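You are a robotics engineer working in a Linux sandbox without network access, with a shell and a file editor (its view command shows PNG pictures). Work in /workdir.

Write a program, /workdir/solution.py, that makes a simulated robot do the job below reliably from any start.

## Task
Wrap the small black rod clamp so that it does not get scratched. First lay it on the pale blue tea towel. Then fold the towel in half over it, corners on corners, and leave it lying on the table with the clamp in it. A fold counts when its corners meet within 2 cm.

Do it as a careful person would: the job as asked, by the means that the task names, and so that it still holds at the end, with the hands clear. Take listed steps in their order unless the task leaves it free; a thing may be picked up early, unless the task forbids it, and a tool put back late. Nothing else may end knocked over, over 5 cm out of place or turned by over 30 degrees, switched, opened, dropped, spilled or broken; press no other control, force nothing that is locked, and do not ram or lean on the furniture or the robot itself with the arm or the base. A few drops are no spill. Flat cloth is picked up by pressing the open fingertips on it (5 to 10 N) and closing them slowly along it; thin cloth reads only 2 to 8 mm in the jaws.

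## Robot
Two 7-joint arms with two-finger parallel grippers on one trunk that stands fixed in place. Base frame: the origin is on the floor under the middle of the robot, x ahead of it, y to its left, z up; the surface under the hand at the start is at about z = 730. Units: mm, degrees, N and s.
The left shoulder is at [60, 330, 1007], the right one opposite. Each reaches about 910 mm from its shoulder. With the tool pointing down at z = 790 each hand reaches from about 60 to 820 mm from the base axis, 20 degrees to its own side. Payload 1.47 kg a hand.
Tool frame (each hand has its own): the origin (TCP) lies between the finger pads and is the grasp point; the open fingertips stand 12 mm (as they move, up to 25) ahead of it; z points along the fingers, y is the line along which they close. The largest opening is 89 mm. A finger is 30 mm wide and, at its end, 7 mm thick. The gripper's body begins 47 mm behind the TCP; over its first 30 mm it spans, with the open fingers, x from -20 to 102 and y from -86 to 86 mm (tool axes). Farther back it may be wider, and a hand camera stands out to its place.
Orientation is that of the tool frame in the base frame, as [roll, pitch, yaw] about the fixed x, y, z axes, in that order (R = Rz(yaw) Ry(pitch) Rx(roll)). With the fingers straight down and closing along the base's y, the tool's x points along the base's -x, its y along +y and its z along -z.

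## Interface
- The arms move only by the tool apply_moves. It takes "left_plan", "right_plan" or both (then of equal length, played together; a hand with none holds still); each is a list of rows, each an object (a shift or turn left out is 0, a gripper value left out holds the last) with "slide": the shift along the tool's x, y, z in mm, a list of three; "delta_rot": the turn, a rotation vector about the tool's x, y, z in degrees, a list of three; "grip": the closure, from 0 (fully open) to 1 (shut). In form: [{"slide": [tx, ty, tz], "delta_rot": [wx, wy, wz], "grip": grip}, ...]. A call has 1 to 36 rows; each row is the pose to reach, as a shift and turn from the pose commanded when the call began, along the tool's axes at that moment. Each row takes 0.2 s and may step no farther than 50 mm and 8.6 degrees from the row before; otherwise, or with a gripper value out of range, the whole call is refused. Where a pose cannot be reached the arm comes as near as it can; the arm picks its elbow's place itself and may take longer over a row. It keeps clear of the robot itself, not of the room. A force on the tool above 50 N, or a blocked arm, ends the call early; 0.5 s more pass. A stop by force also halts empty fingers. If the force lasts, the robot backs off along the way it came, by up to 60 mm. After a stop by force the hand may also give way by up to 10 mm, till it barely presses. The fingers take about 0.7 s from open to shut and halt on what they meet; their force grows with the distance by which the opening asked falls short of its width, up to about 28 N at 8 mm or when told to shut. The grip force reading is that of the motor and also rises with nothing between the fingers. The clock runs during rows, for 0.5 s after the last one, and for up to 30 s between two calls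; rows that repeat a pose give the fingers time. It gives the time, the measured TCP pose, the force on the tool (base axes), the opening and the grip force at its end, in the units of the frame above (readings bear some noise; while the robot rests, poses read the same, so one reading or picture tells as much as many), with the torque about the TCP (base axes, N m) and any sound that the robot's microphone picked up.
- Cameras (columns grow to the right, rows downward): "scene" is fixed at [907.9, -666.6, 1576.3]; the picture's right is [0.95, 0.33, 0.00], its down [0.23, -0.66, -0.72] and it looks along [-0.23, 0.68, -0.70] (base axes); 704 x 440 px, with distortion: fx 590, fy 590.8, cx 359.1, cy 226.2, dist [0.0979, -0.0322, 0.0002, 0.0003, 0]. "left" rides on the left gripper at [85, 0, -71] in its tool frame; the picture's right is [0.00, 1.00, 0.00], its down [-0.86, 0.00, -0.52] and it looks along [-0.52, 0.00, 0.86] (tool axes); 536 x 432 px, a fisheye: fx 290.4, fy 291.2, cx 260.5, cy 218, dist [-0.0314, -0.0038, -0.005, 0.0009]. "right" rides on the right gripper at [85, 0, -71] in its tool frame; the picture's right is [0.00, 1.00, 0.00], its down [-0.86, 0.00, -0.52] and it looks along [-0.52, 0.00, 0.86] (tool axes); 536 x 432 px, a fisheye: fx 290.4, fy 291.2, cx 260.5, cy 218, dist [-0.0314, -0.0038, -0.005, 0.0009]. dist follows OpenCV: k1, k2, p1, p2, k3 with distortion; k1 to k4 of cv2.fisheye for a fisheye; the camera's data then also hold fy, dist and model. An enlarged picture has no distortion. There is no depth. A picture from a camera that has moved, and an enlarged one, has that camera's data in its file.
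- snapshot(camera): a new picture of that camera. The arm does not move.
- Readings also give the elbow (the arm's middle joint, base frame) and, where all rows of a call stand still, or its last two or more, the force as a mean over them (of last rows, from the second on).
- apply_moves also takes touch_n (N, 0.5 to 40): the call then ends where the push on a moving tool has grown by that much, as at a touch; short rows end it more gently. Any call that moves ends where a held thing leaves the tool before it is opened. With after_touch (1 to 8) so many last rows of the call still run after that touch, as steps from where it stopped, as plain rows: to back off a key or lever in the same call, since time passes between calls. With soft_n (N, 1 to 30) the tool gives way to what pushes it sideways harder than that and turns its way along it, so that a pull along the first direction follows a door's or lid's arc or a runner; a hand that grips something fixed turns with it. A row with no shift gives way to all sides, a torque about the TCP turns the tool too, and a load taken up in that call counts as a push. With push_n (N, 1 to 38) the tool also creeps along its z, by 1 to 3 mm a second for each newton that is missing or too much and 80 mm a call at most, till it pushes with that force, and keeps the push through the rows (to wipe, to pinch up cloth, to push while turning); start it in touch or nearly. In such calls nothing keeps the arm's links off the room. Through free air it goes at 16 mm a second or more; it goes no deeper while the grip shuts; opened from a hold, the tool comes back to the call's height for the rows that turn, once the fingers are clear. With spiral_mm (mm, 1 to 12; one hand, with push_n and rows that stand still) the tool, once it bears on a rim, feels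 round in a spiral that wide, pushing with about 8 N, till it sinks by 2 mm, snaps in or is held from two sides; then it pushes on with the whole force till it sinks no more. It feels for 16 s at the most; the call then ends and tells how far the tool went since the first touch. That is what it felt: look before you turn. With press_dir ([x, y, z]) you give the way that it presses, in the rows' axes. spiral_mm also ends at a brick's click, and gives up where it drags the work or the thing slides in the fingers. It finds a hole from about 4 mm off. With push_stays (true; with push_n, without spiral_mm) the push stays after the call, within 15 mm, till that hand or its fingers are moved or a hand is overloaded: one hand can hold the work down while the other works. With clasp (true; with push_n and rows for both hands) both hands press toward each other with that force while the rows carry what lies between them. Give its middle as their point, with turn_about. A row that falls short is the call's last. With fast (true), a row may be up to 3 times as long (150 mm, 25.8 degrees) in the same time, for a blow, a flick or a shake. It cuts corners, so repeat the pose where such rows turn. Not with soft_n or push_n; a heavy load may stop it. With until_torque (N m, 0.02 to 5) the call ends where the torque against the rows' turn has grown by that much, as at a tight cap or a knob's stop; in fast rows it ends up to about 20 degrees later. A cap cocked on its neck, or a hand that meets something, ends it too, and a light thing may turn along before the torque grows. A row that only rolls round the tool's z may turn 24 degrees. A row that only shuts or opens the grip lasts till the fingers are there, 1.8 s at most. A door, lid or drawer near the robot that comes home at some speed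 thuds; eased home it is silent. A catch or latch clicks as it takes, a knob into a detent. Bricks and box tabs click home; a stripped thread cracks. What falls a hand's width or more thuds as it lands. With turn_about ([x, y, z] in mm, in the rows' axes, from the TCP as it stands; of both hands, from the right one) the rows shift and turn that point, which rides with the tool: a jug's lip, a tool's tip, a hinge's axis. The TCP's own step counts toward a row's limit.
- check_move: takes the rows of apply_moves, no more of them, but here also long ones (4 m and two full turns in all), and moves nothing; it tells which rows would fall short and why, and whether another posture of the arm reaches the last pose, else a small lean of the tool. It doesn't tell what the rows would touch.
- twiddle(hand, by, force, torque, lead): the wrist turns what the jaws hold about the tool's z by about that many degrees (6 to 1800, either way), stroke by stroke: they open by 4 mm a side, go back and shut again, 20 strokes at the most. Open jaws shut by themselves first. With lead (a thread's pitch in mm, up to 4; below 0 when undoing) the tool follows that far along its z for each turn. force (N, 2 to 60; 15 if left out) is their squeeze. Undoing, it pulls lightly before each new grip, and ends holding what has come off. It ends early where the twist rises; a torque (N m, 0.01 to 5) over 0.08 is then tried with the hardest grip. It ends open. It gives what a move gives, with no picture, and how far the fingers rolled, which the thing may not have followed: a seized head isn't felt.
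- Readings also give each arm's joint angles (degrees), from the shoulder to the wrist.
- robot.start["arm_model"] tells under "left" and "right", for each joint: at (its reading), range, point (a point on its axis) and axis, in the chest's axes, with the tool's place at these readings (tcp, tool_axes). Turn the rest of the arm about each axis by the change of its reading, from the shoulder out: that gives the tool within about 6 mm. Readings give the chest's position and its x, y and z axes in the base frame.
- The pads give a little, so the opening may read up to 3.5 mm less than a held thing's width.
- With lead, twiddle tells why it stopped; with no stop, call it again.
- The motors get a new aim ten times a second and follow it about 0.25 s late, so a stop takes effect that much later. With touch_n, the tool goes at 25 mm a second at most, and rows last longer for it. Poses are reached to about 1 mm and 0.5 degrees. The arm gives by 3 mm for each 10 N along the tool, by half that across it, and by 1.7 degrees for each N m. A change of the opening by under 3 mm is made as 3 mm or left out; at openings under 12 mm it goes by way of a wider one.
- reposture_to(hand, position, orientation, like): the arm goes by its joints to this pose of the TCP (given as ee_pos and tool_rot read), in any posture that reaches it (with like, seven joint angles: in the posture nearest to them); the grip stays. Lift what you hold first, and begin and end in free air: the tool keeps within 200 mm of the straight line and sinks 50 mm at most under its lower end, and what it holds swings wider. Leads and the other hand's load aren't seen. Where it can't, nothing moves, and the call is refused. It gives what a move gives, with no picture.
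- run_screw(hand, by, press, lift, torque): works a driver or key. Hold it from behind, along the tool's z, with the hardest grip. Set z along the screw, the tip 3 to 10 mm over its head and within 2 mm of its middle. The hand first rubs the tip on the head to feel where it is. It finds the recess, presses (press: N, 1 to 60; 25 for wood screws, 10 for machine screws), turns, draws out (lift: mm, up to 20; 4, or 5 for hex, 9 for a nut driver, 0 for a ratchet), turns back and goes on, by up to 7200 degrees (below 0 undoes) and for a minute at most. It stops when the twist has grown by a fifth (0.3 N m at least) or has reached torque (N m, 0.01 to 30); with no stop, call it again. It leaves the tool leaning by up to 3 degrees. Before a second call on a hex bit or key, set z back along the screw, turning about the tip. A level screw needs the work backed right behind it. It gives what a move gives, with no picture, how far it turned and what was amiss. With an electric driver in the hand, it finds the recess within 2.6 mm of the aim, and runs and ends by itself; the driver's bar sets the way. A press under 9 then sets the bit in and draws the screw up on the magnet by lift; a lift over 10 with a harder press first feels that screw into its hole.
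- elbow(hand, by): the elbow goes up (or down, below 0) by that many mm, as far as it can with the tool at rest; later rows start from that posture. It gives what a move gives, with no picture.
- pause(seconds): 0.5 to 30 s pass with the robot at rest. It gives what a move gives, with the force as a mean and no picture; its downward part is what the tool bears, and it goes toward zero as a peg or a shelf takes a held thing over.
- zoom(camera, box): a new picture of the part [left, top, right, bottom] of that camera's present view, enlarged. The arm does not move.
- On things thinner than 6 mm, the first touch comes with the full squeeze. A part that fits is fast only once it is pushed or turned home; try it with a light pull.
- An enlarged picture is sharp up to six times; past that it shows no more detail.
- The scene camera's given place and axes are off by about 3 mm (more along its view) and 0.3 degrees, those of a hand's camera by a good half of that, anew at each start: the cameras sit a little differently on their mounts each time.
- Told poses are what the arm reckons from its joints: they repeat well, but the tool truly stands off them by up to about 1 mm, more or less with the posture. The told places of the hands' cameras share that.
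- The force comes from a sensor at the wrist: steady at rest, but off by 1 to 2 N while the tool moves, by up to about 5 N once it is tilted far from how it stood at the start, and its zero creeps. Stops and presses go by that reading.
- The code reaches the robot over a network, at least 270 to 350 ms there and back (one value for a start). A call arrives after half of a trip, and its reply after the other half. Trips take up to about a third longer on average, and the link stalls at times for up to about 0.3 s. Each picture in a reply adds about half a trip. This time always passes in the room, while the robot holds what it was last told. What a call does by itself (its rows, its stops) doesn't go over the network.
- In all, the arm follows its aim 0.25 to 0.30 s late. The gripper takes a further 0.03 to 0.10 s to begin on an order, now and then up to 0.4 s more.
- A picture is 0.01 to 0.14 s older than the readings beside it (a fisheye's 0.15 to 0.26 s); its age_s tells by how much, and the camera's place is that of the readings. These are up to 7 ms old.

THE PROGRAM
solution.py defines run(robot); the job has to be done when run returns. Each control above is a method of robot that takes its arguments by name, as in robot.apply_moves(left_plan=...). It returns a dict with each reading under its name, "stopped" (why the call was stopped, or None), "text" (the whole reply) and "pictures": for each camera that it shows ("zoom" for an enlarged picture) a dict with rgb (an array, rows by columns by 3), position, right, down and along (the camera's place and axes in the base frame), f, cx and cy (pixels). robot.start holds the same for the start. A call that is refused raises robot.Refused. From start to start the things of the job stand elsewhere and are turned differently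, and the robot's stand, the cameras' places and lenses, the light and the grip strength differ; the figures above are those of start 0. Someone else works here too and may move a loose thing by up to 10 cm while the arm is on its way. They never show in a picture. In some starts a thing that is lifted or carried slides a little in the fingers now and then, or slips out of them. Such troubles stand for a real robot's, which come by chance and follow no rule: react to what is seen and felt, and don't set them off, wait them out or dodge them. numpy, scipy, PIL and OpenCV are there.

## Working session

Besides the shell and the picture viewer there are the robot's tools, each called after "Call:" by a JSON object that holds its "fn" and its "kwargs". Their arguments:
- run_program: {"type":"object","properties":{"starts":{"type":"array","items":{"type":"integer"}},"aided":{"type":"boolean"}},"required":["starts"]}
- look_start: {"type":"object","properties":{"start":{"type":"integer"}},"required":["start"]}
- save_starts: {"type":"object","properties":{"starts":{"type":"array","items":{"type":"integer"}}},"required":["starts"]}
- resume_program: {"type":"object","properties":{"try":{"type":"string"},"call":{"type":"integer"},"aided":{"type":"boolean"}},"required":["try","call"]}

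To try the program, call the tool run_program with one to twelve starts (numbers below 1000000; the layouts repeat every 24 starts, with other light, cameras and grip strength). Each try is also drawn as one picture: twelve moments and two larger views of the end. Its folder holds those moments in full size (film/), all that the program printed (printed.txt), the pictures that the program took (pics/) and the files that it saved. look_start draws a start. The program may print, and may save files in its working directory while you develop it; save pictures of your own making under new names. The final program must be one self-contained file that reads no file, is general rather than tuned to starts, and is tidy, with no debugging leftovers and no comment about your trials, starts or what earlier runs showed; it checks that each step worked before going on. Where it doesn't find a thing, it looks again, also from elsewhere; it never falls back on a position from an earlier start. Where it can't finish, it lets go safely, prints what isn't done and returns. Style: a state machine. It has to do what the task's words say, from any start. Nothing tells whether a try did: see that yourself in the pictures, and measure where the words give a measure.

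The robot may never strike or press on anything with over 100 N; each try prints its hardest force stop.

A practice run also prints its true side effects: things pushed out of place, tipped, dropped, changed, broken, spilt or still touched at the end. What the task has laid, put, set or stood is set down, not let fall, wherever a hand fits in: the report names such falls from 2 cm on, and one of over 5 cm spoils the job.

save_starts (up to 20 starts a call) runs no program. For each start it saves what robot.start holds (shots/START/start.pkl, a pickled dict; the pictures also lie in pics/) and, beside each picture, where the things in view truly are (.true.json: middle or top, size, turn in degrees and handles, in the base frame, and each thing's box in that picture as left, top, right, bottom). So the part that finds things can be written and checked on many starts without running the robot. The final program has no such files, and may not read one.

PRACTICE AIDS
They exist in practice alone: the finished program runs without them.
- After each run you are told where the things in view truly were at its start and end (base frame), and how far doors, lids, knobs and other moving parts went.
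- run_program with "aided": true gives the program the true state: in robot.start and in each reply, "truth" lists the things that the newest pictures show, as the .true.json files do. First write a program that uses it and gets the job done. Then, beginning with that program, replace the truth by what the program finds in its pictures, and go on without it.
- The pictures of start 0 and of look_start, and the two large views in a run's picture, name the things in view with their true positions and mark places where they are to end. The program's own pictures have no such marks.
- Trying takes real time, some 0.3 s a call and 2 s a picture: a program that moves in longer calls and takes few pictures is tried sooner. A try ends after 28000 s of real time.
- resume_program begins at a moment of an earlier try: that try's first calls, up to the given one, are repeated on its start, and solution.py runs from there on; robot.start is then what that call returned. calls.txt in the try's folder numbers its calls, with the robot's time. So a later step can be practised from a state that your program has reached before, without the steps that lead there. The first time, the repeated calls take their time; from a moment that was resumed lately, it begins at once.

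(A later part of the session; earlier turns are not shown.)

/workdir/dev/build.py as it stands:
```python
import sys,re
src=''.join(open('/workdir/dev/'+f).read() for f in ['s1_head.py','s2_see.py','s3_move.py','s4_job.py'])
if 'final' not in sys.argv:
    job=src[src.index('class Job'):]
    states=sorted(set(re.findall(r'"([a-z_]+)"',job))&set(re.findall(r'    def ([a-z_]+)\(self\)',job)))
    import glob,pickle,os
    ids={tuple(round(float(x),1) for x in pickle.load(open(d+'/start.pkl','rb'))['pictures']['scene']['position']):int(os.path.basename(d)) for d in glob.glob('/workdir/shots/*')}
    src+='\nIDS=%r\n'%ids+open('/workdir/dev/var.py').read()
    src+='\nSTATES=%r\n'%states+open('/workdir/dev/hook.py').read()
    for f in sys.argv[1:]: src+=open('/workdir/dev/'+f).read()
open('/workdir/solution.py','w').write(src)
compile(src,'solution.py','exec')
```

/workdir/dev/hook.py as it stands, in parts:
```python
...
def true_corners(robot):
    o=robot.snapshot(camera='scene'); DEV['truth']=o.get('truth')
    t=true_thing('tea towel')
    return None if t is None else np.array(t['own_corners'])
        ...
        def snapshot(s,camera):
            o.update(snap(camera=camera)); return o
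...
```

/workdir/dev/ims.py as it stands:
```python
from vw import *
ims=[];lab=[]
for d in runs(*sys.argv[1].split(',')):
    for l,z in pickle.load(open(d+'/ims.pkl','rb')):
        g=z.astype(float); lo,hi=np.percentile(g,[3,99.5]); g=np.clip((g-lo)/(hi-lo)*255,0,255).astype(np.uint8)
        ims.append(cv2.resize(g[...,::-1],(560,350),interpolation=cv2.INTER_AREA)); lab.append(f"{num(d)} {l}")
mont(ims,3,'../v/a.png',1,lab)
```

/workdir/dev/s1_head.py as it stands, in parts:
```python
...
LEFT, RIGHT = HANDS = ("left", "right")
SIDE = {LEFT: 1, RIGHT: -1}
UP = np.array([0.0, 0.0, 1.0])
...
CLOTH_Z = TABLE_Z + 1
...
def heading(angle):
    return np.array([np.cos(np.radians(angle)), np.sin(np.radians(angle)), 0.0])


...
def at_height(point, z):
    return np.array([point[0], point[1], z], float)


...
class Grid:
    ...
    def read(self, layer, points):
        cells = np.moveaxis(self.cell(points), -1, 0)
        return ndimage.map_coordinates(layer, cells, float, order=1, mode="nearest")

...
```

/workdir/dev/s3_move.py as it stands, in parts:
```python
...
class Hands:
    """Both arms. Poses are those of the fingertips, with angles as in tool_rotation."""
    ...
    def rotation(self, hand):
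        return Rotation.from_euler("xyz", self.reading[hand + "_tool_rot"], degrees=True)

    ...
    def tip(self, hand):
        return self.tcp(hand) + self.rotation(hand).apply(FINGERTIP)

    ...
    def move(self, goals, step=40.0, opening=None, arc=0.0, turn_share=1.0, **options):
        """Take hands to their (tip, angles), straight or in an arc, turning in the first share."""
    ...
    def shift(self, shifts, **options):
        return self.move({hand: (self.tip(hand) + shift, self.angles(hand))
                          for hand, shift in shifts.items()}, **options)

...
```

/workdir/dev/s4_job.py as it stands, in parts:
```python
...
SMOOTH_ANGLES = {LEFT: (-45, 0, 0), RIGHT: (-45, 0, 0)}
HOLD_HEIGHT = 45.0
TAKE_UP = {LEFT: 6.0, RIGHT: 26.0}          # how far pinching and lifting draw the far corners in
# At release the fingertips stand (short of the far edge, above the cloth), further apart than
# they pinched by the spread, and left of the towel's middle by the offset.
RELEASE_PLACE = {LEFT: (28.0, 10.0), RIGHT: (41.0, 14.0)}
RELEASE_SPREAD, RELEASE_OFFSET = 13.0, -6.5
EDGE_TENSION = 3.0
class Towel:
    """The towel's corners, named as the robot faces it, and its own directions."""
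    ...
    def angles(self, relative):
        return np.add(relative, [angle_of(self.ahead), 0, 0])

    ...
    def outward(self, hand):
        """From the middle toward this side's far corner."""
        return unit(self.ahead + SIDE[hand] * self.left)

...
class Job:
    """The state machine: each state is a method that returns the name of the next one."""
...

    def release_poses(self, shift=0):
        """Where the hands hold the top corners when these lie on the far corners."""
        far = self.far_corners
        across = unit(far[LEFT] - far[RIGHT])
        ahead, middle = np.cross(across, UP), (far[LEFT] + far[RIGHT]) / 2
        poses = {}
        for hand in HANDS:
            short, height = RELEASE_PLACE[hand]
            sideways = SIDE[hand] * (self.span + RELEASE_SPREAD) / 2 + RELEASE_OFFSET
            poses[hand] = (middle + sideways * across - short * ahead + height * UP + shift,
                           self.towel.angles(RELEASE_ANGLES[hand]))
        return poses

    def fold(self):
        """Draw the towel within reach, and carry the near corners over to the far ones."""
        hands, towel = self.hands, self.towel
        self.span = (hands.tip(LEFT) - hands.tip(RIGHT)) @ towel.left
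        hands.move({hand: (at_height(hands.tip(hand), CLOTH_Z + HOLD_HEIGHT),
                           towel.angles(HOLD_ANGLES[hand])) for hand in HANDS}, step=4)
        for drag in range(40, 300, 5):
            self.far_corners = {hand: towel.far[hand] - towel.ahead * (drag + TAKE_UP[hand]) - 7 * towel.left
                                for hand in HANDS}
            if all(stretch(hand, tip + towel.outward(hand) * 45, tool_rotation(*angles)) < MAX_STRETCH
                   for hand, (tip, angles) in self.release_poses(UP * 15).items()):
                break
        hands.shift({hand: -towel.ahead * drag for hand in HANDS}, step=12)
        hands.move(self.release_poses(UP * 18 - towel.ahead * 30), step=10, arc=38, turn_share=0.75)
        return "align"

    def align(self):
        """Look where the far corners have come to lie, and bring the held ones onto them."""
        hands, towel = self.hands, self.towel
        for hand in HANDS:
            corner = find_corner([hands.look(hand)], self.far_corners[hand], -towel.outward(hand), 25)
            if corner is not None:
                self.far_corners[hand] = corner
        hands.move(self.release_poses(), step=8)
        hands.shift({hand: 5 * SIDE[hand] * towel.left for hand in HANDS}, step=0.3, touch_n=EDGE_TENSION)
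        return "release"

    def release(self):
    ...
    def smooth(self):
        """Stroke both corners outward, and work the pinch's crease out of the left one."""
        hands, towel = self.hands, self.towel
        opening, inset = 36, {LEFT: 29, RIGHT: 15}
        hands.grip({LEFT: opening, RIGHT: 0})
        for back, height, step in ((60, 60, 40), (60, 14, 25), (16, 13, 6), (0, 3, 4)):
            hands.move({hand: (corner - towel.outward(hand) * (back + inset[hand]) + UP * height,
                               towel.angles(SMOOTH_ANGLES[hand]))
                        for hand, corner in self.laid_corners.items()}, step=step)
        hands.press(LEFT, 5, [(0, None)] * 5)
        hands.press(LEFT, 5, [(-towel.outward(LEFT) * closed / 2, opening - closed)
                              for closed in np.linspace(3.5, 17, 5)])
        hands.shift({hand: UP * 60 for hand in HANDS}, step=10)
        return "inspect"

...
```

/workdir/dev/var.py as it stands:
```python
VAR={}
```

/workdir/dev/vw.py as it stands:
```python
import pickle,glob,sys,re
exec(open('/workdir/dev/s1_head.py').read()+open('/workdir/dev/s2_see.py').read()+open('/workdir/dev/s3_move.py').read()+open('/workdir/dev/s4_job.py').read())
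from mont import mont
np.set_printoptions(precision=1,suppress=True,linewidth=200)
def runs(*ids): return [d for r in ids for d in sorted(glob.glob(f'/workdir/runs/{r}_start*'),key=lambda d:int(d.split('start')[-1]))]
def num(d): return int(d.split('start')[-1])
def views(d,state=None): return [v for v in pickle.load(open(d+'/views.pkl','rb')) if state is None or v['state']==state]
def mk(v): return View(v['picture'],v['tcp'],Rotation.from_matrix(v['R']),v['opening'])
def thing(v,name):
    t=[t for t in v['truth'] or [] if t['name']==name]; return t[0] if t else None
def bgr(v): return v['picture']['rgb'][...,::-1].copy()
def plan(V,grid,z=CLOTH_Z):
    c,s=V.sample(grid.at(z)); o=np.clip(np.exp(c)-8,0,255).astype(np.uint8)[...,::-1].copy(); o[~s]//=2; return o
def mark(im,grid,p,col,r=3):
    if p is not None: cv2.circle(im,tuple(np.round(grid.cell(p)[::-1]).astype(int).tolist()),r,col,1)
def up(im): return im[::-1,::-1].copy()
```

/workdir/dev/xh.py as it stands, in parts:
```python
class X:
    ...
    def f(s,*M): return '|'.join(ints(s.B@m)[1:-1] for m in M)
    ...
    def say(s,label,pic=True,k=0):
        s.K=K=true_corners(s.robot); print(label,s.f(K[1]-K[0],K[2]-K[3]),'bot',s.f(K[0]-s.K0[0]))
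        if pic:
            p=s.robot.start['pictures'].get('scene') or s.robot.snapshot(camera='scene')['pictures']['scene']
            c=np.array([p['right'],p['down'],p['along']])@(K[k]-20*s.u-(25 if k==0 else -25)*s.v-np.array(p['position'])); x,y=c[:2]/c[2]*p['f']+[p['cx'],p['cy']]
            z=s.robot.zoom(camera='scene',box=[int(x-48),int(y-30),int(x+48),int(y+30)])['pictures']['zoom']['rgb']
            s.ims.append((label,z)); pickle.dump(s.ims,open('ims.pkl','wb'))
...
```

```bash
cd /workdir/dev; cat >> xh.py <<'E'
def rebuild(robot):
    job=Job(robot); H=job.hands; K=true_corners(robot)
    u=heading(9.6); v=heading(99.6); far={LEFT:at_height(K[0],CLOTH_Z),RIGHT:at_height(K[3],CLOTH_Z)}
    job.towel=Towel(np.array([far[RIGHT],far[LEFT],far[LEFT]-303*u,far[RIGHT]-303*u])); job.far_corners=far
    job.span=(H.tip(LEFT)-H.tip(RIGHT))@v-13
    return job
def filming(x,k=3):
    old=Hands.play; n=[0]
    def play(self,ways,**kw):
        r=old(self,ways,**kw); n[0]+=1
        if n[0]<=x.frames:
            x.say(str(n[0]),True,k); x.ims.append(('r',x.robot.snapshot(camera='right')['pictures']['right']['rgb'][100:370,90:522])); pickle.dump(x.ims,open('ims.pkl','wb'))
        return r
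    Hands.play=play
E
cat > x2.py <<'E'
def run(robot):
    job=rebuild(robot); x=X(robot); x.frames=5; filming(x)
    job.align(); job.release(); job.smooth(); x.say('end',True,3)
E
sed -i 's/K\[k\]-20\*s.u/K[k]-(20 if k==0 else 50)*s.u/; s/int(x-48),int(y-30),int(x+48),int(y+30)/int(x-56),int(y-35),int(x+56),int(y+35)/' xh.py; sed -i 's/(560,350)/(416,260)/; s/mont(ims,3/mont(ims,4/' ims.py
python3 build.py xh.py x2.py
```

```text
(no output)
```

Call:
{"fn": "resume_program", "kwargs": {"try": "031_start7", "call": 65, "aided": true}}

```text
start 7: the program ran to its end; ended at 183 s after 43 calls; force stops 0; side effects: none; picture: runs/039_start7/film.png
truly, at the start (base frame, mm): rod clamp middle [550.0, 234.0, 742.0], turned -143.0 degrees; tea towel middle [649.0, -1.0, 731.0], its own corners [[778.0, 179.0, 731.0], [480.0, 129.0, 731.0], [525.0, -172.0, 731.0], [823.0, -121.0, 731.0]], 100% lying open; tea table top top [765.0, 350.0, 730.0], turned -90.0 degrees; mug middle [640.0, 380.0, 777.0], turned -140.0 degrees
truly, at the end (base frame, mm): rod clamp middle [550.0, -15.0, 743.0], turned 97.0 degrees; tea towel middle [565.0, -16.0, 736.0], its own corners [[621.0, 137.0, 731.0], [619.0, 135.0, 733.0], [626.0, -158.0, 737.0], [647.0, -156.0, 731.0]], 50% lying open; tea table top top [765.0, 350.0, 730.0], turned -90.0 degrees; mug middle [640.0, 380.0, 777.0], turned -140.0 degrees; mug middle [820.0, 450.0, 777.0], turned -100.0 degrees; mug middle [670.0, 550.0, 777.0], turned 180.0 degrees
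truly, parts that move: kettle lid turns from 0 (shut) to 82 (open) degrees: -0 at the start, -0 to -0 on the way, -0 at the end; kettle switch turns from 0 (shut) to 14 (open) degrees: 0 at the start, 0 to 0 on the way, 0 at the end
1 -33,-40,9|-48,25,44 bot 0,0,0
2 -33,-38,8|-48,23,44 bot 0,0,0
align -2,-2,0|1,1,0 held -39,19,14|-7,8,30 T 2 3 -39,-45,15|-53,25,45 bot 0,0,0
4 -23,-26,24|-22,3,14 bot 0,0,0
5 -23,-26,24|-22,3,14 bot 0,0,0
release -25,-24,24|-22,5,14 smooth -2,-2,2|-21,2,6 end -2,-2,2|-21,0,6 bot -4,-7,0
```

```bash
cd /workdir/dev; python3 ims.py 039
```

```text
(no output)
```

View /workdir/v/a.png

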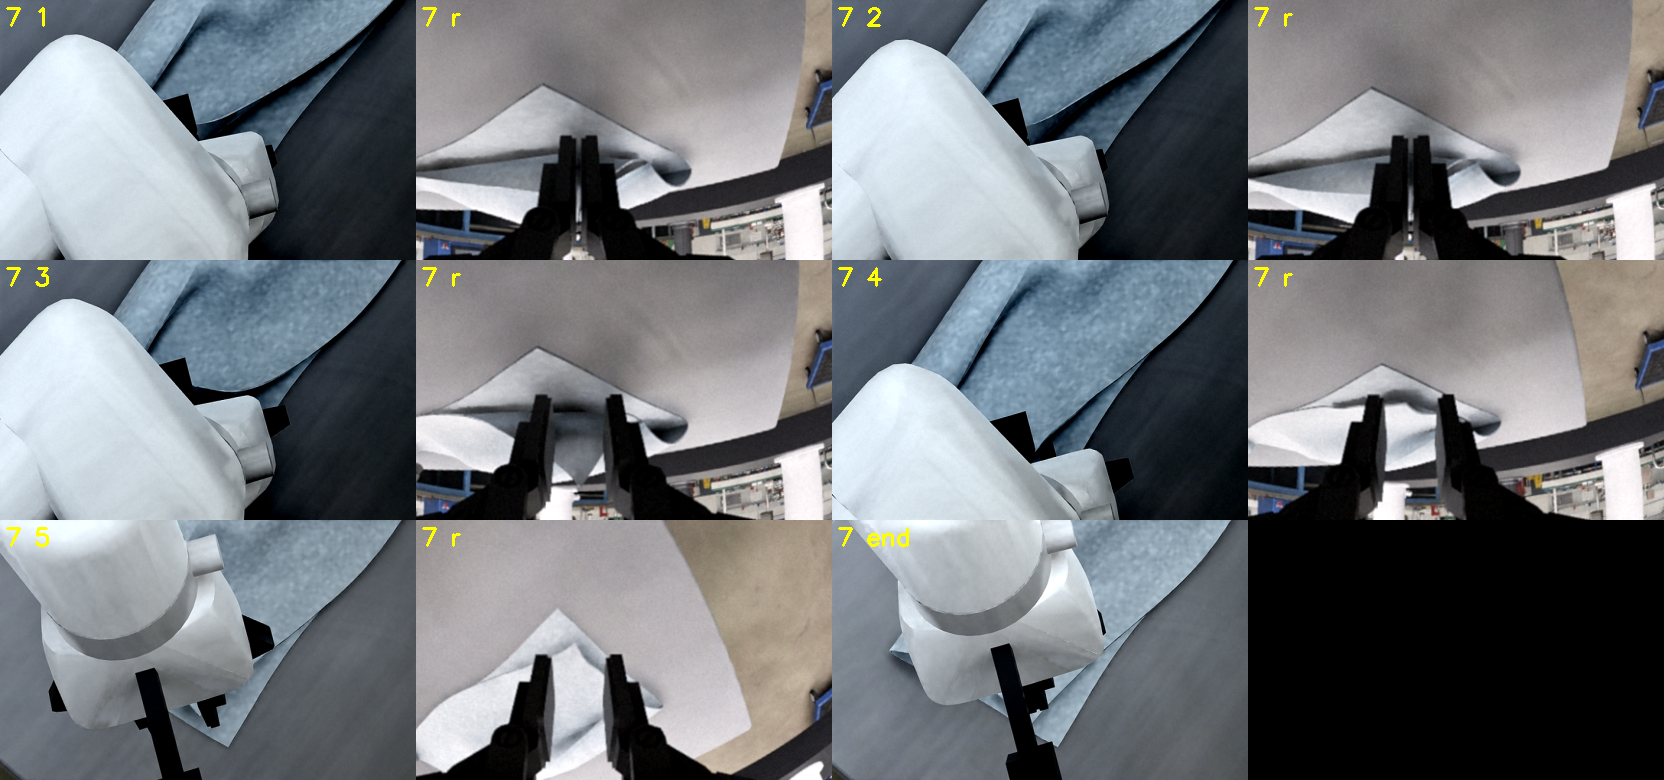

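```bash
cd /workdir/dev; cat >> xh.py <<'E'
def filming(x,k=3):
    old=Hands.play; n=[0]
    def play(self,ways,**kw):
        r=old(self,ways,**kw); n[0]+=1
        if n[0]<=x.frames:
            K=true_corners(x.robot); print(n[0],x.f(K[2]-K[3],self.tip(RIGHT)-K[3]),end='; '); x.ims.append((str(n[0]),x.robot.snapshot(camera='right')['pictures']['right']['rgb'][150:330,130:418])); pickle.dump(x.ims,open('ims.pkl','wb'))
        return r
    Hands.play=play
def release(self):
        hands, towel = self.hands, self.towel
        self.laid_corners = {LEFT: at_height(hands.tip(LEFT) + 38.5 * towel.outward(LEFT), CLOTH_Z),
                             RIGHT: self.far_corners[RIGHT]}
        tips = {hand: hands.tip(hand) for hand in HANDS}
        backward = hands.rotation(LEFT).apply([0, 1, 0])
        hands.play({hand: [(tips[hand] + backward * opening / 2 * (hand == LEFT),
                            hands.rotation(hand), opening) for opening in (12, 18, 24)]
                    for hand in HANDS})
        for i in range(4): hands.shift({hand: towel.outward(hand) * 10 + UP * 15/4 for hand in HANDS}, step=6)
        hands.move({hand: (hands.tip(hand) + UP * 45, towel.angles(SMOOTH_ANGLES[hand]))
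                    for hand in HANDS}, step=15)
E
cat > x2.py <<'E'
def run(robot):
    job=rebuild(robot); x=X(robot); x.frames=8; filming(x)
    job.align(); release(job); job.smooth()
E
python3 build.py xh.py x2.py
```

```text
(no output)
```

Call:
{"fn": "resume_program", "kwargs": {"try": "032_start14", "call": 65, "aided": true}}

```text
start 14: the program ran to its end; ended at 172 s after 38 calls; force stops 0; side effects: none; picture: runs/040_start14/film.png
truly, at the start (base frame, mm): rod clamp middle [370.0, 155.0, 742.0], turned -110.0 degrees; tea towel middle [599.0, -51.0, 731.0], its own corners [[728.0, 129.0, 731.0], [430.0, 79.0, 731.0], [475.0, -222.0, 731.0], [773.0, -171.0, 731.0]], 100% lying open; tea table top top [715.0, 300.0, 730.0], turned -90.0 degrees; mug middle [562.0, 330.0, 777.0], turned -140.0 degrees
truly, at the end (base frame, mm): tea towel middle [573.0, -58.0, 736.0], its own corners [[620.0, 102.0, 731.0], [622.0, 93.0, 733.0], [655.0, -196.0, 731.0], [662.0, -190.0, 731.0]], 51% lying open; tea table top top [715.0, 300.0, 730.0], turned -90.0 degrees; mug middle [562.0, 330.0, 777.0], turned -140.0 degrees; mug middle [743.0, 400.0, 777.0], turned -100.0 degrees; mug middle [592.0, 500.0, 777.0], turned 180.0 degrees; vacuum flask middle [900.0, 400.0, 856.0], turned -90.0 degrees
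truly, parts that move: kettle switch turns from 0 (shut) to 14 (open) degrees: 0 at the start, 0 to 0 on the way, 0 at the end; kettle lid turns from 0 (shut) to 82 (open) degrees: -0 at the start, -0 to -0 on the way, -0 at the end
1 -53,15,33|-52,13,13; 2 -53,13,33|-52,12,14; align 3,0,0|11,3,0 held -51,16,14|-1,1,19 T 3 3 -77,33,40|-53,11,14; 4 -39,16,48|-44,5,18; 5 -29,13,46|-37,-3,21; 6 -26,11,44|-30,-9,25; 7 -19,9,38|-21,-15,30; 8 -9,-5,4|-22,-15,74; smooth 0,-9,2|-8,-5,0
```

Call:
{"fn": "resume_program", "kwargs": {"try": "032_start10", "call": 88, "aided": true}}

```text
start 10: the program ran to its end; ended at 218 s after 38 calls; force stops 0; side effects: none; picture: runs/041_start10/film.png
truly, at the start (base frame, mm): rod clamp middle [576.0, 151.0, 742.0], turned -166.0 degrees; tea towel middle [649.0, -101.0, 731.0], its own corners [[778.0, 79.0, 731.0], [480.0, 29.0, 731.0], [525.0, -272.0, 731.0], [823.0, -221.0, 731.0]], 100% lying open; tea table top top [765.0, 250.0, 730.0], turned -90.0 degrees; mug middle [453.0, 280.0, 777.0], turned -140.0 degrees; mug middle [633.0, 350.0, 777.0], turned -100.0 degrees; mug middle [483.0, 450.0, 777.0], turned 180.0 degrees
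truly, at the end (base frame, mm): rod clamp middle [557.0, -105.0, 743.0], turned 98.0 degrees; tea towel middle [573.0, -108.0, 736.0], its own corners [[621.0, 49.0, 731.0], [624.0, 44.0, 734.0], [647.0, -246.0, 742.0], [661.0, -245.0, 731.0]], 50% lying open; tea table top top [765.0, 250.0, 730.0], turned -90.0 degrees; mug middle [453.0, 280.0, 777.0], turned -140.0 degrees; mug middle [633.0, 350.0, 777.0], turned -100.0 degrees; mug middle [483.0, 450.0, 777.0], turned 180.0 degrees
truly, parts that move: kettle lid turns from 0 (shut) to 82 (open) degrees: -0 at the start, -0 to -0 on the way, -0 at the end; kettle switch turns from 0 (shut) to 14 (open) degrees: 0 at the start, 0 to 0 on the way, 0 at the end
1 -46,19,37|-42,16,14; 2 -45,19,38|-41,17,14; align 0,1,0|1,-1,0 held -40,19,14|-4,2,24 T 3 3 -45,24,39|-42,15,15; 4 -32,13,35|-35,8,18; 5 -17,3,18|-27,2,22; 6 -17,3,18|-19,-5,26; 7 -17,3,18|-13,-12,29; 8 -17,3,18|-12,-11,75; smooth 2,-5,3|-14,1,11
```

```bash
cd /workdir/dev; python3 ims.py 040,041
```

```text
(no output)
```

View /workdir/v/a.png

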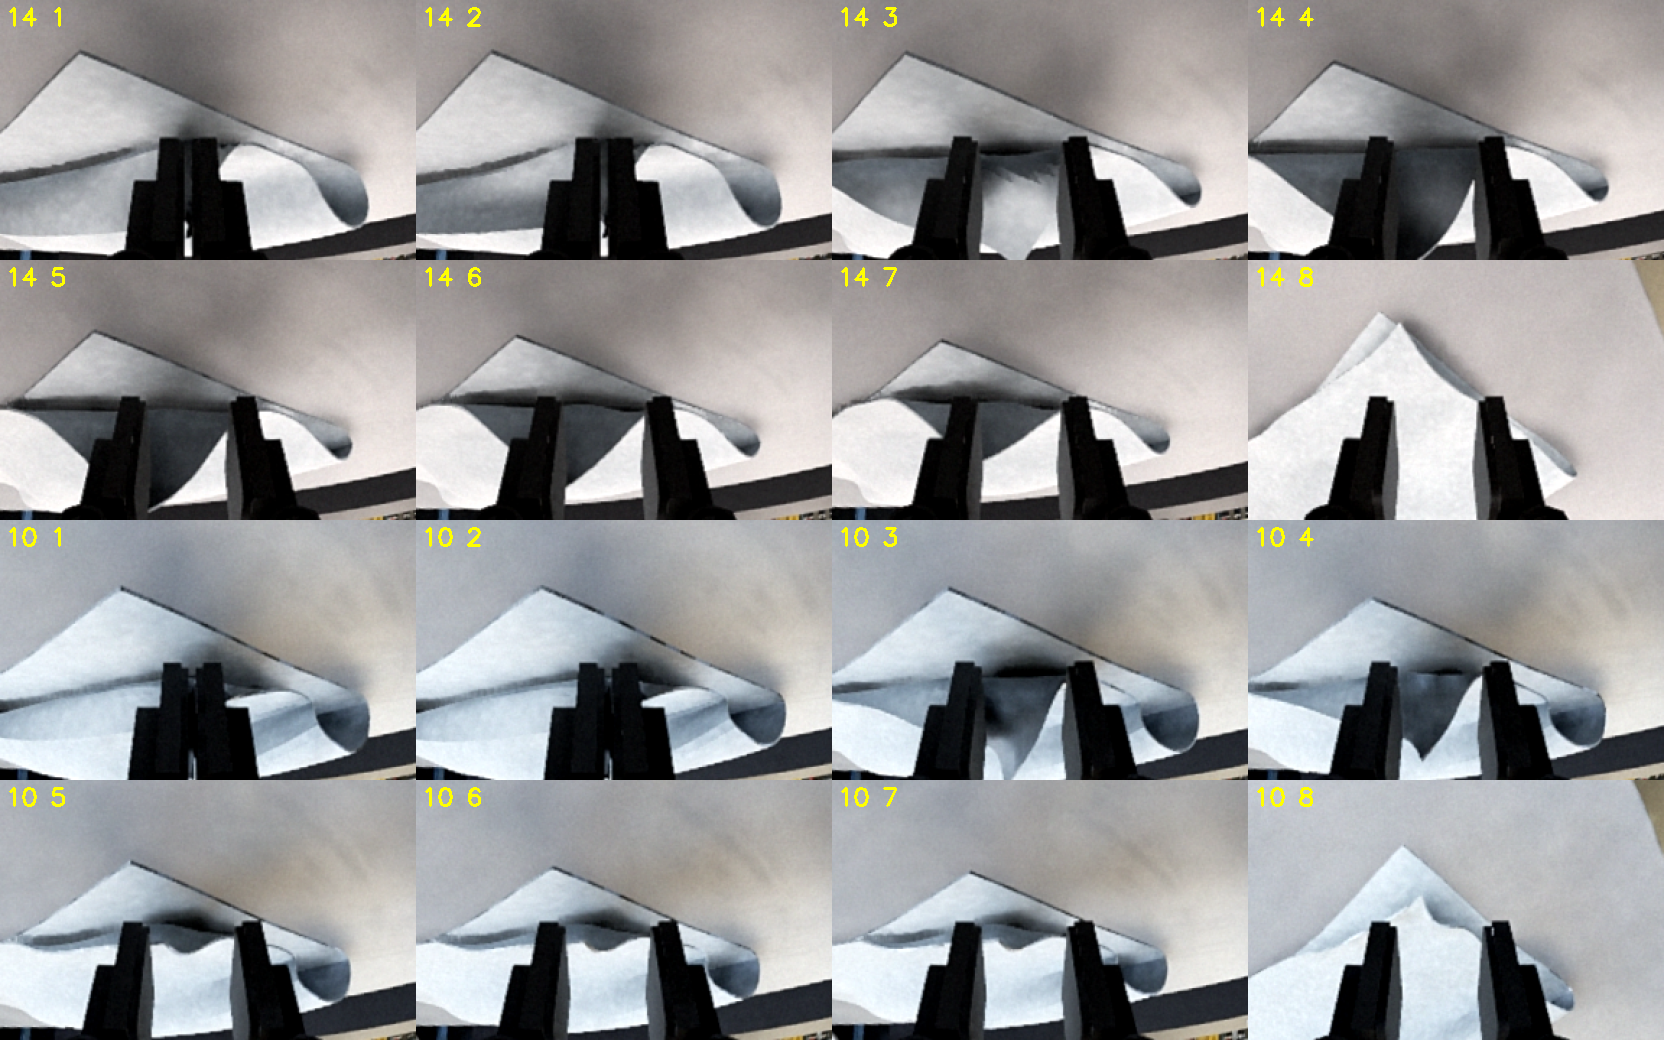

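```bash
cd /workdir/dev; cat > x2.py <<'E'
def run(robot):
    job=rebuild(robot); x=X(robot); x.frames=4; filming(x); H=job.hands; t=job.towel
    g=job.release_poses(); g[RIGHT]=(g[RIGHT][0]+t.ahead*20+UP*16,g[RIGHT][1]); g[LEFT]=(g[LEFT][0]+UP*12,g[LEFT][1])
    H.move(g,step=8)
    H.move(job.release_poses(),step=5)
    H.shift({hand: 5 * SIDE[hand] * t.left for hand in HANDS}, step=0.3, touch_n=EDGE_TENSION)
    job.release(); job.smooth()
E
python3 build.py xh.py x2.py
```

```text
(no output)
```

Call:
{"fn": "resume_program", "kwargs": {"try": "032_start14", "call": 65, "aided": true}}

```text
start 14: the program ran to its end; ended at 166 s after 26 calls; force stops 0; side effects: none; picture: runs/042_start14/film.png
truly, at the start (base frame, mm): rod clamp middle [370.0, 155.0, 742.0], turned -110.0 degrees; tea towel middle [599.0, -51.0, 731.0], its own corners [[728.0, 129.0, 731.0], [430.0, 79.0, 731.0], [475.0, -222.0, 731.0], [773.0, -171.0, 731.0]], 100% lying open; tea table top top [715.0, 300.0, 730.0], turned -90.0 degrees; mug middle [562.0, 330.0, 777.0], turned -140.0 degrees
truly, at the end (base frame, mm): rod clamp middle [552.0, -53.0, 743.0], turned -82.0 degrees; tea towel middle [574.0, -58.0, 735.0], its own corners [[619.0, 103.0, 731.0], [619.0, 92.0, 733.0], [669.0, -192.0, 731.0], [652.0, -195.0, 731.0]], 51% lying open; tea table top top [715.0, 300.0, 730.0], turned -90.0 degrees; mug middle [562.0, 330.0, 777.0], turned -140.0 degrees; mug middle [743.0, 400.0, 777.0], turned -100.0 degrees; mug middle [592.0, 500.0, 777.0], turned 180.0 degrees; vacuum flask middle [900.0, 400.0, 856.0], turned -90.0 degrees
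1 -23,20,49|-22,19,30; 2 -38,20,33|-37,18,15; 3 -39,18,33|-37,17,14; 4 -44,36,44|-37,17,13; release -22,-34,25|-4,17,38 smooth -2,-11,2|17,0,0
```

Call:
{"fn": "resume_program", "kwargs": {"try": "032_start10", "call": 88, "aided": true}}

```text
start 10: the program ran to its end; ended at 213 s after 26 calls; force stops 0; side effects: none; picture: runs/043_start10/film.png
truly, at the start (base frame, mm): rod clamp middle [576.0, 151.0, 742.0], turned -166.0 degrees; tea towel middle [649.0, -101.0, 731.0], its own corners [[778.0, 79.0, 731.0], [480.0, 29.0, 731.0], [525.0, -272.0, 731.0], [823.0, -221.0, 731.0]], 100% lying open; tea table top top [765.0, 250.0, 730.0], turned -90.0 degrees; mug middle [453.0, 280.0, 777.0], turned -140.0 degrees; mug middle [633.0, 350.0, 777.0], turned -100.0 degrees; mug middle [483.0, 450.0, 777.0], turned 180.0 degrees
truly, at the end (base frame, mm): rod clamp middle [557.0, -105.0, 743.0], turned 99.0 degrees; tea towel middle [574.0, -109.0, 736.0], its own corners [[627.0, 57.0, 731.0], [620.0, 38.0, 749.0], [662.0, -247.0, 738.0], [659.0, -245.0, 731.0]], 52% lying open; tea table top top [765.0, 250.0, 730.0], turned -90.0 degrees; mug middle [453.0, 280.0, 777.0], turned -140.0 degrees; mug middle [633.0, 350.0, 777.0], turned -100.0 degrees; mug middle [483.0, 450.0, 777.0], turned 180.0 degrees
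1 -25,20,54|-21,17,31; 2 -43,19,36|-40,16,13; 3 -43,19,36|-39,17,13; 4 -48,19,31|-40,15,14; release -29,-32,24|-29,21,37 smooth -10,-18,18|3,-2,7
```

Call:
{"fn": "resume_program", "kwargs": {"try": "031_start7", "call": 65, "aided": true}}

```text
start 7: the program ran to its end; ended at 174 s after 26 calls; force stops 0; side effects: none; picture: runs/044_start7/film.png
truly, at the start (base frame, mm): rod clamp middle [550.0, 234.0, 742.0], turned -143.0 degrees; tea towel middle [649.0, -1.0, 731.0], its own corners [[778.0, 179.0, 731.0], [480.0, 129.0, 731.0], [525.0, -172.0, 731.0], [823.0, -121.0, 731.0]], 100% lying open; tea table top top [765.0, 350.0, 730.0], turned -90.0 degrees; mug middle [640.0, 380.0, 777.0], turned -140.0 degrees
truly, at the end (base frame, mm): rod clamp middle [550.0, -15.0, 743.0], turned 97.0 degrees; tea towel middle [566.0, -17.0, 736.0], its own corners [[620.0, 137.0, 731.0], [618.0, 134.0, 733.0], [646.0, -155.0, 737.0], [645.0, -158.0, 731.0]], 52% lying open; tea table top top [765.0, 350.0, 730.0], turned -90.0 degrees; mug middle [640.0, 380.0, 777.0], turned -140.0 degrees; mug middle [820.0, 450.0, 777.0], turned -100.0 degrees; mug middle [670.0, 550.0, 777.0], turned 180.0 degrees
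1 -28,26,60|-21,19,30; 2 -44,24,45|-37,18,15; 3 -44,21,45|-36,15,15; 4 -49,33,42|-38,14,14; release -27,-25,23|-2,6,15 smooth -2,-3,2|1,3,6
```

```bash
cd /workdir/dev; python3 ims.py 042,043,044
```

```text
(no output)
```

View /workdir/v/a.png

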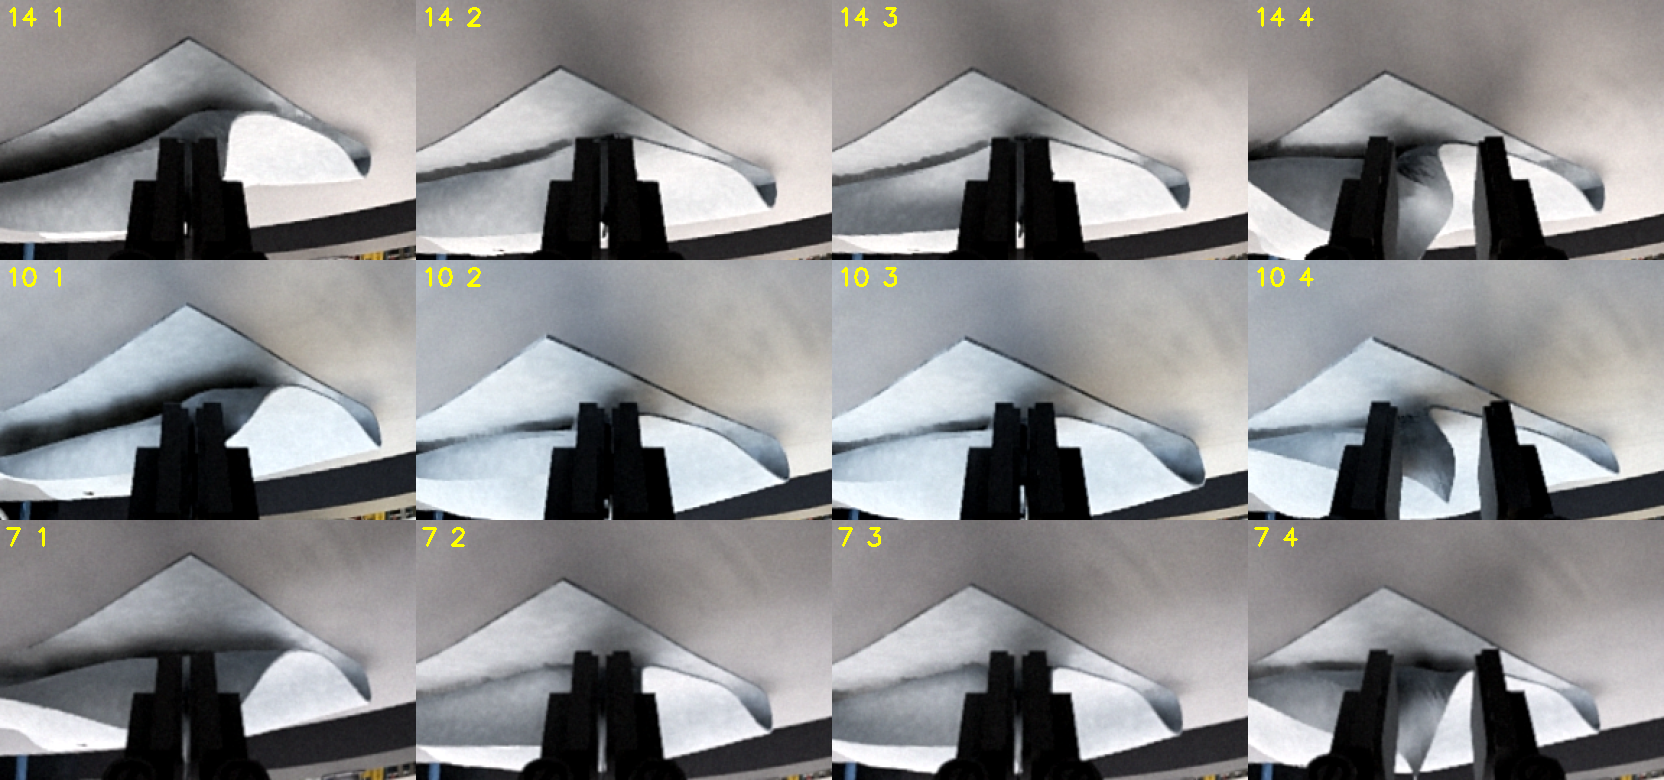

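```bash
cd /workdir/dev; python3 - <<'E'
s=open('s4_job.py').read()
s=s.replace("""RELEASE_PLACE = {LEFT: (28.0, 10.0), RIGHT: (41.0, 14.0)}
RELEASE_SPREAD, RELEASE_OFFSET = 13.0, -6.5""","""LOOK_PLACE = {LEFT: (58.0, 28.0), RIGHT: (71.0, 32.0)}
DRAW_PLACE = {LEFT: (28.0, 22.0), RIGHT: (28.0, 30.0)}
RELEASE_PLACE = {LEFT: (28.0, 10.0), RIGHT: (48.0, 14.0)}
RELEASE_SPREAD, RELEASE_OFFSET = 13.0, -5.0""")
s=s.replace("def release_poses(self, shift=0):","def fold_poses(self, places):")
s=s.replace("short, height = RELEASE_PLACE[hand]","short, height = places[hand]").replace("height * UP + shift,","height * UP,")
s=s.replace("self.release_poses(UP * 15).items()","self.fold_poses(DRAW_PLACE).items()").replace("tip + towel.outward(hand) * 45, tool","tip + towel.outward(hand) * 35, tool")
s=s.replace("self.release_poses(UP * 18 - towel.ahead * 30)","self.fold_poses(LOOK_PLACE)")
s=s.replace("        hands.move(self.release_poses(), step=8)\n","        hands.move(self.fold_poses(DRAW_PLACE), step=8)\n        hands.move(self.fold_poses(RELEASE_PLACE), step=5)\n")
s=s.replace("36, {LEFT: 29, RIGHT: 15}","36, {LEFT: 35, RIGHT: 15}")
s=s.replace("TAKE_UP = {LEFT: 6.0, RIGHT: 26.0}","TAKE_UP = {LEFT: 7.0, RIGHT: 23.0}").replace("- 7 * towel.left","- 5 * towel.left")
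open('s4_job.py','w').write(s)
E
cat > x2.py <<'E'
def run(robot):
    job=rebuild(robot); job.align(); job.release(); job.smooth()
E
python3 build.py xh.py x2.py
```

```text
(no output)
```

Call:
{"fn": "resume_program", "kwargs": {"try": "032_start14", "call": 65, "aided": true}}

```text
start 14: the program ran to its end; ended at 163 s after 20 calls; force stops 0; side effects: none; picture: runs/045_start14/film.png
truly, at the start (base frame, mm): rod clamp middle [370.0, 155.0, 742.0], turned -110.0 degrees; tea towel middle [599.0, -51.0, 731.0], its own corners [[728.0, 129.0, 731.0], [430.0, 79.0, 731.0], [475.0, -222.0, 731.0], [773.0, -171.0, 731.0]], 100% lying open; tea table top top [715.0, 300.0, 730.0], turned -90.0 degrees; mug middle [562.0, 330.0, 777.0], turned -140.0 degrees
truly, at the end (base frame, mm): tea towel middle [569.0, -57.0, 736.0], its own corners [[619.0, 98.0, 731.0], [617.0, 93.0, 733.0], [655.0, -193.0, 731.0], [650.0, -195.0, 731.0]], 51% lying open; tea table top top [715.0, 300.0, 730.0], turned -90.0 degrees; mug middle [562.0, 330.0, 777.0], turned -140.0 degrees; mug middle [743.0, 400.0, 777.0], turned -100.0 degrees; mug middle [592.0, 500.0, 777.0], turned 180.0 degrees
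align 3,-1,0|-2,-1,0 held -43,22,15|-1,2,19 T 3 release -26,-31,25|-14,22,39 smooth -3,-5,2|5,1,0
```

Call:
{"fn": "resume_program", "kwargs": {"try": "032_start10", "call": 88, "aided": true}}

```text
start 10: the program ran to its end; ended at 209 s after 20 calls; force stops 0; side effects: none; picture: runs/046_start10/film.png
truly, at the start (base frame, mm): rod clamp middle [576.0, 151.0, 742.0], turned -166.0 degrees; tea towel middle [649.0, -101.0, 731.0], its own corners [[778.0, 79.0, 731.0], [480.0, 29.0, 731.0], [525.0, -272.0, 731.0], [823.0, -221.0, 731.0]], 100% lying open; tea table top top [765.0, 250.0, 730.0], turned -90.0 degrees; mug middle [453.0, 280.0, 777.0], turned -140.0 degrees; mug middle [633.0, 350.0, 777.0], turned -100.0 degrees; mug middle [483.0, 450.0, 777.0], turned 180.0 degrees
truly, at the end (base frame, mm): rod clamp middle [557.0, -105.0, 743.0], turned 98.0 degrees; tea towel middle [570.0, -109.0, 736.0], its own corners [[620.0, 46.0, 731.0], [618.0, 40.0, 733.0], [648.0, -243.0, 736.0], [659.0, -246.0, 731.0]], 51% lying open; tea table top top [765.0, 250.0, 730.0], turned -90.0 degrees; mug middle [453.0, 280.0, 777.0], turned -140.0 degrees; mug middle [633.0, 350.0, 777.0], turned -100.0 degrees; mug middle [483.0, 450.0, 777.0], turned 180.0 degrees
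align 1,1,0|0,-1,0 held -46,20,14|-3,3,22 T 3 release -33,-31,25|-36,21,37 smooth -3,-6,2|-10,5,5
```

Call:
{"fn": "resume_program", "kwargs": {"try": "031_start7", "call": 65, "aided": true}}

```text
start 7: the program ran to its end; ended at 170 s after 20 calls; force stops 0; side effects: none; picture: runs/047_start7/film.png
truly, at the start (base frame, mm): rod clamp middle [550.0, 234.0, 742.0], turned -143.0 degrees; tea towel middle [649.0, -1.0, 731.0], its own corners [[778.0, 179.0, 731.0], [480.0, 129.0, 731.0], [525.0, -172.0, 731.0], [823.0, -121.0, 731.0]], 100% lying open; tea table top top [765.0, 350.0, 730.0], turned -90.0 degrees; mug middle [640.0, 380.0, 777.0], turned -140.0 degrees
truly, at the end (base frame, mm): rod clamp middle [550.0, -15.0, 743.0], turned 97.0 degrees; tea towel middle [567.0, -16.0, 736.0], its own corners [[619.0, 137.0, 731.0], [620.0, 137.0, 733.0], [639.0, -154.0, 736.0], [644.0, -158.0, 731.0]], 51% lying open; tea table top top [765.0, 350.0, 730.0], turned -90.0 degrees; mug middle [640.0, 380.0, 777.0], turned -140.0 degrees; mug middle [820.0, 450.0, 777.0], turned -100.0 degrees; mug middle [670.0, 550.0, 777.0], turned 180.0 degrees
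align -2,-2,0|-3,1,0 held -42,22,14|-6,7,31 T 3 release -25,-24,24|-6,7,11 smooth 1,0,2|-4,5,5
```

```bash
cd /workdir/dev; cat > x2.py <<'E'
def run(robot):
    DRAW_PLACE[RIGHT]=(26,32); RELEASE_PLACE[RIGHT]=(35,18)
    job=rebuild(robot); job.align(); job.release(); job.smooth()
E
python3 build.py xh.py x2.py
```

```text
(no output)
```

Call:
{"fn": "resume_program", "kwargs": {"try": "032_start14", "call": 65, "aided": true}}

```text
start 14: the program ran to its end; ended at 163 s after 20 calls; force stops 0; side effects: none; picture: runs/048_start14/film.png
truly, at the start (base frame, mm): rod clamp middle [370.0, 155.0, 742.0], turned -110.0 degrees; tea towel middle [599.0, -51.0, 731.0], its own corners [[728.0, 129.0, 731.0], [430.0, 79.0, 731.0], [475.0, -222.0, 731.0], [773.0, -171.0, 731.0]], 100% lying open; tea table top top [715.0, 300.0, 730.0], turned -90.0 degrees; mug middle [562.0, 330.0, 777.0], turned -140.0 degrees
truly, at the end (base frame, mm): tea towel middle [574.0, -58.0, 735.0], its own corners [[618.0, 99.0, 731.0], [623.0, 92.0, 734.0], [669.0, -194.0, 731.0], [653.0, -195.0, 731.0]], 52% lying open; tea table top top [715.0, 300.0, 730.0], turned -90.0 degrees; mug middle [562.0, 330.0, 777.0], turned -140.0 degrees; mug middle [743.0, 400.0, 777.0], turned -100.0 degrees; mug middle [592.0, 500.0, 777.0], turned 180.0 degrees
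align 2,1,0|1,0,0 held -34,21,18|-1,2,19 T 2 release -24,-32,26|4,5,17 smooth 4,-8,3|16,-2,0
```

Call:
{"fn": "resume_program", "kwargs": {"try": "032_start10", "call": 88, "aided": true}}

```text
start 10: the program ran to its end; ended at 209 s after 20 calls; force stops 0; side effects: none; picture: runs/049_start10/film.png
truly, at the start (base frame, mm): rod clamp middle [576.0, 151.0, 742.0], turned -166.0 degrees; tea towel middle [649.0, -101.0, 731.0], its own corners [[778.0, 79.0, 731.0], [480.0, 29.0, 731.0], [525.0, -272.0, 731.0], [823.0, -221.0, 731.0]], 100% lying open; tea table top top [765.0, 250.0, 730.0], turned -90.0 degrees; mug middle [453.0, 280.0, 777.0], turned -140.0 degrees; mug middle [633.0, 350.0, 777.0], turned -100.0 degrees; mug middle [483.0, 450.0, 777.0], turned 180.0 degrees
truly, at the end (base frame, mm): rod clamp middle [558.0, -104.0, 743.0], turned 98.0 degrees; tea towel middle [573.0, -108.0, 736.0], its own corners [[619.0, 47.0, 731.0], [618.0, 42.0, 733.0], [661.0, -240.0, 738.0], [660.0, -245.0, 731.0]], 50% lying open; tea table top top [765.0, 250.0, 730.0], turned -90.0 degrees; mug middle [453.0, 280.0, 777.0], turned -140.0 degrees; mug middle [633.0, 350.0, 777.0], turned -100.0 degrees; mug middle [483.0, 450.0, 777.0], turned 180.0 degrees
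align 1,1,0|0,-1,0 held -33,19,18|-3,3,23 T 2 release -27,-28,25|-3,9,19 smooth -2,-5,2|2,5,7
```

Call:
{"fn": "resume_program", "kwargs": {"try": "031_start7", "call": 65, "aided": true}}

```text
start 7: the program ran to its end; ended at 171 s after 20 calls; force stops 0; side effects: none; picture: runs/050_start7/film.png
truly, at the start (base frame, mm): rod clamp middle [550.0, 234.0, 742.0], turned -143.0 degrees; tea towel middle [649.0, -1.0, 731.0], its own corners [[778.0, 179.0, 731.0], [480.0, 129.0, 731.0], [525.0, -172.0, 731.0], [823.0, -121.0, 731.0]], 100% lying open; tea table top top [765.0, 350.0, 730.0], turned -90.0 degrees; mug middle [640.0, 380.0, 777.0], turned -140.0 degrees
truly, at the end (base frame, mm): rod clamp middle [550.0, -15.0, 743.0], turned 97.0 degrees; tea towel middle [566.0, -17.0, 736.0], its own corners [[618.0, 136.0, 731.0], [616.0, 135.0, 733.0], [643.0, -154.0, 737.0], [645.0, -158.0, 731.0]], 51% lying open; tea table top top [765.0, 350.0, 730.0], turned -90.0 degrees; mug middle [640.0, 380.0, 777.0], turned -140.0 degrees; mug middle [820.0, 450.0, 777.0], turned -100.0 degrees; mug middle [670.0, 550.0, 777.0], turned 180.0 degrees
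align -2,-2,0|-2,0,0 held -30,21,17|-7,7,31 T 3 release -24,-22,24|-1,5,11 smooth -2,-1,2|-1,4,6
```

```bash
cd /workdir/dev; sed -i 's/^DRAW_PLACE = .*/DRAW_PLACE = {LEFT: (28.0, 22.0), RIGHT: (35.0, 32.0)}/; s/^RELEASE_PLACE = .*/RELEASE_PLACE = {LEFT: (28.0, 10.0), RIGHT: (44.0, 18.0)}/' s4_job.py; python3 build.py
```

```text
(no output)
```

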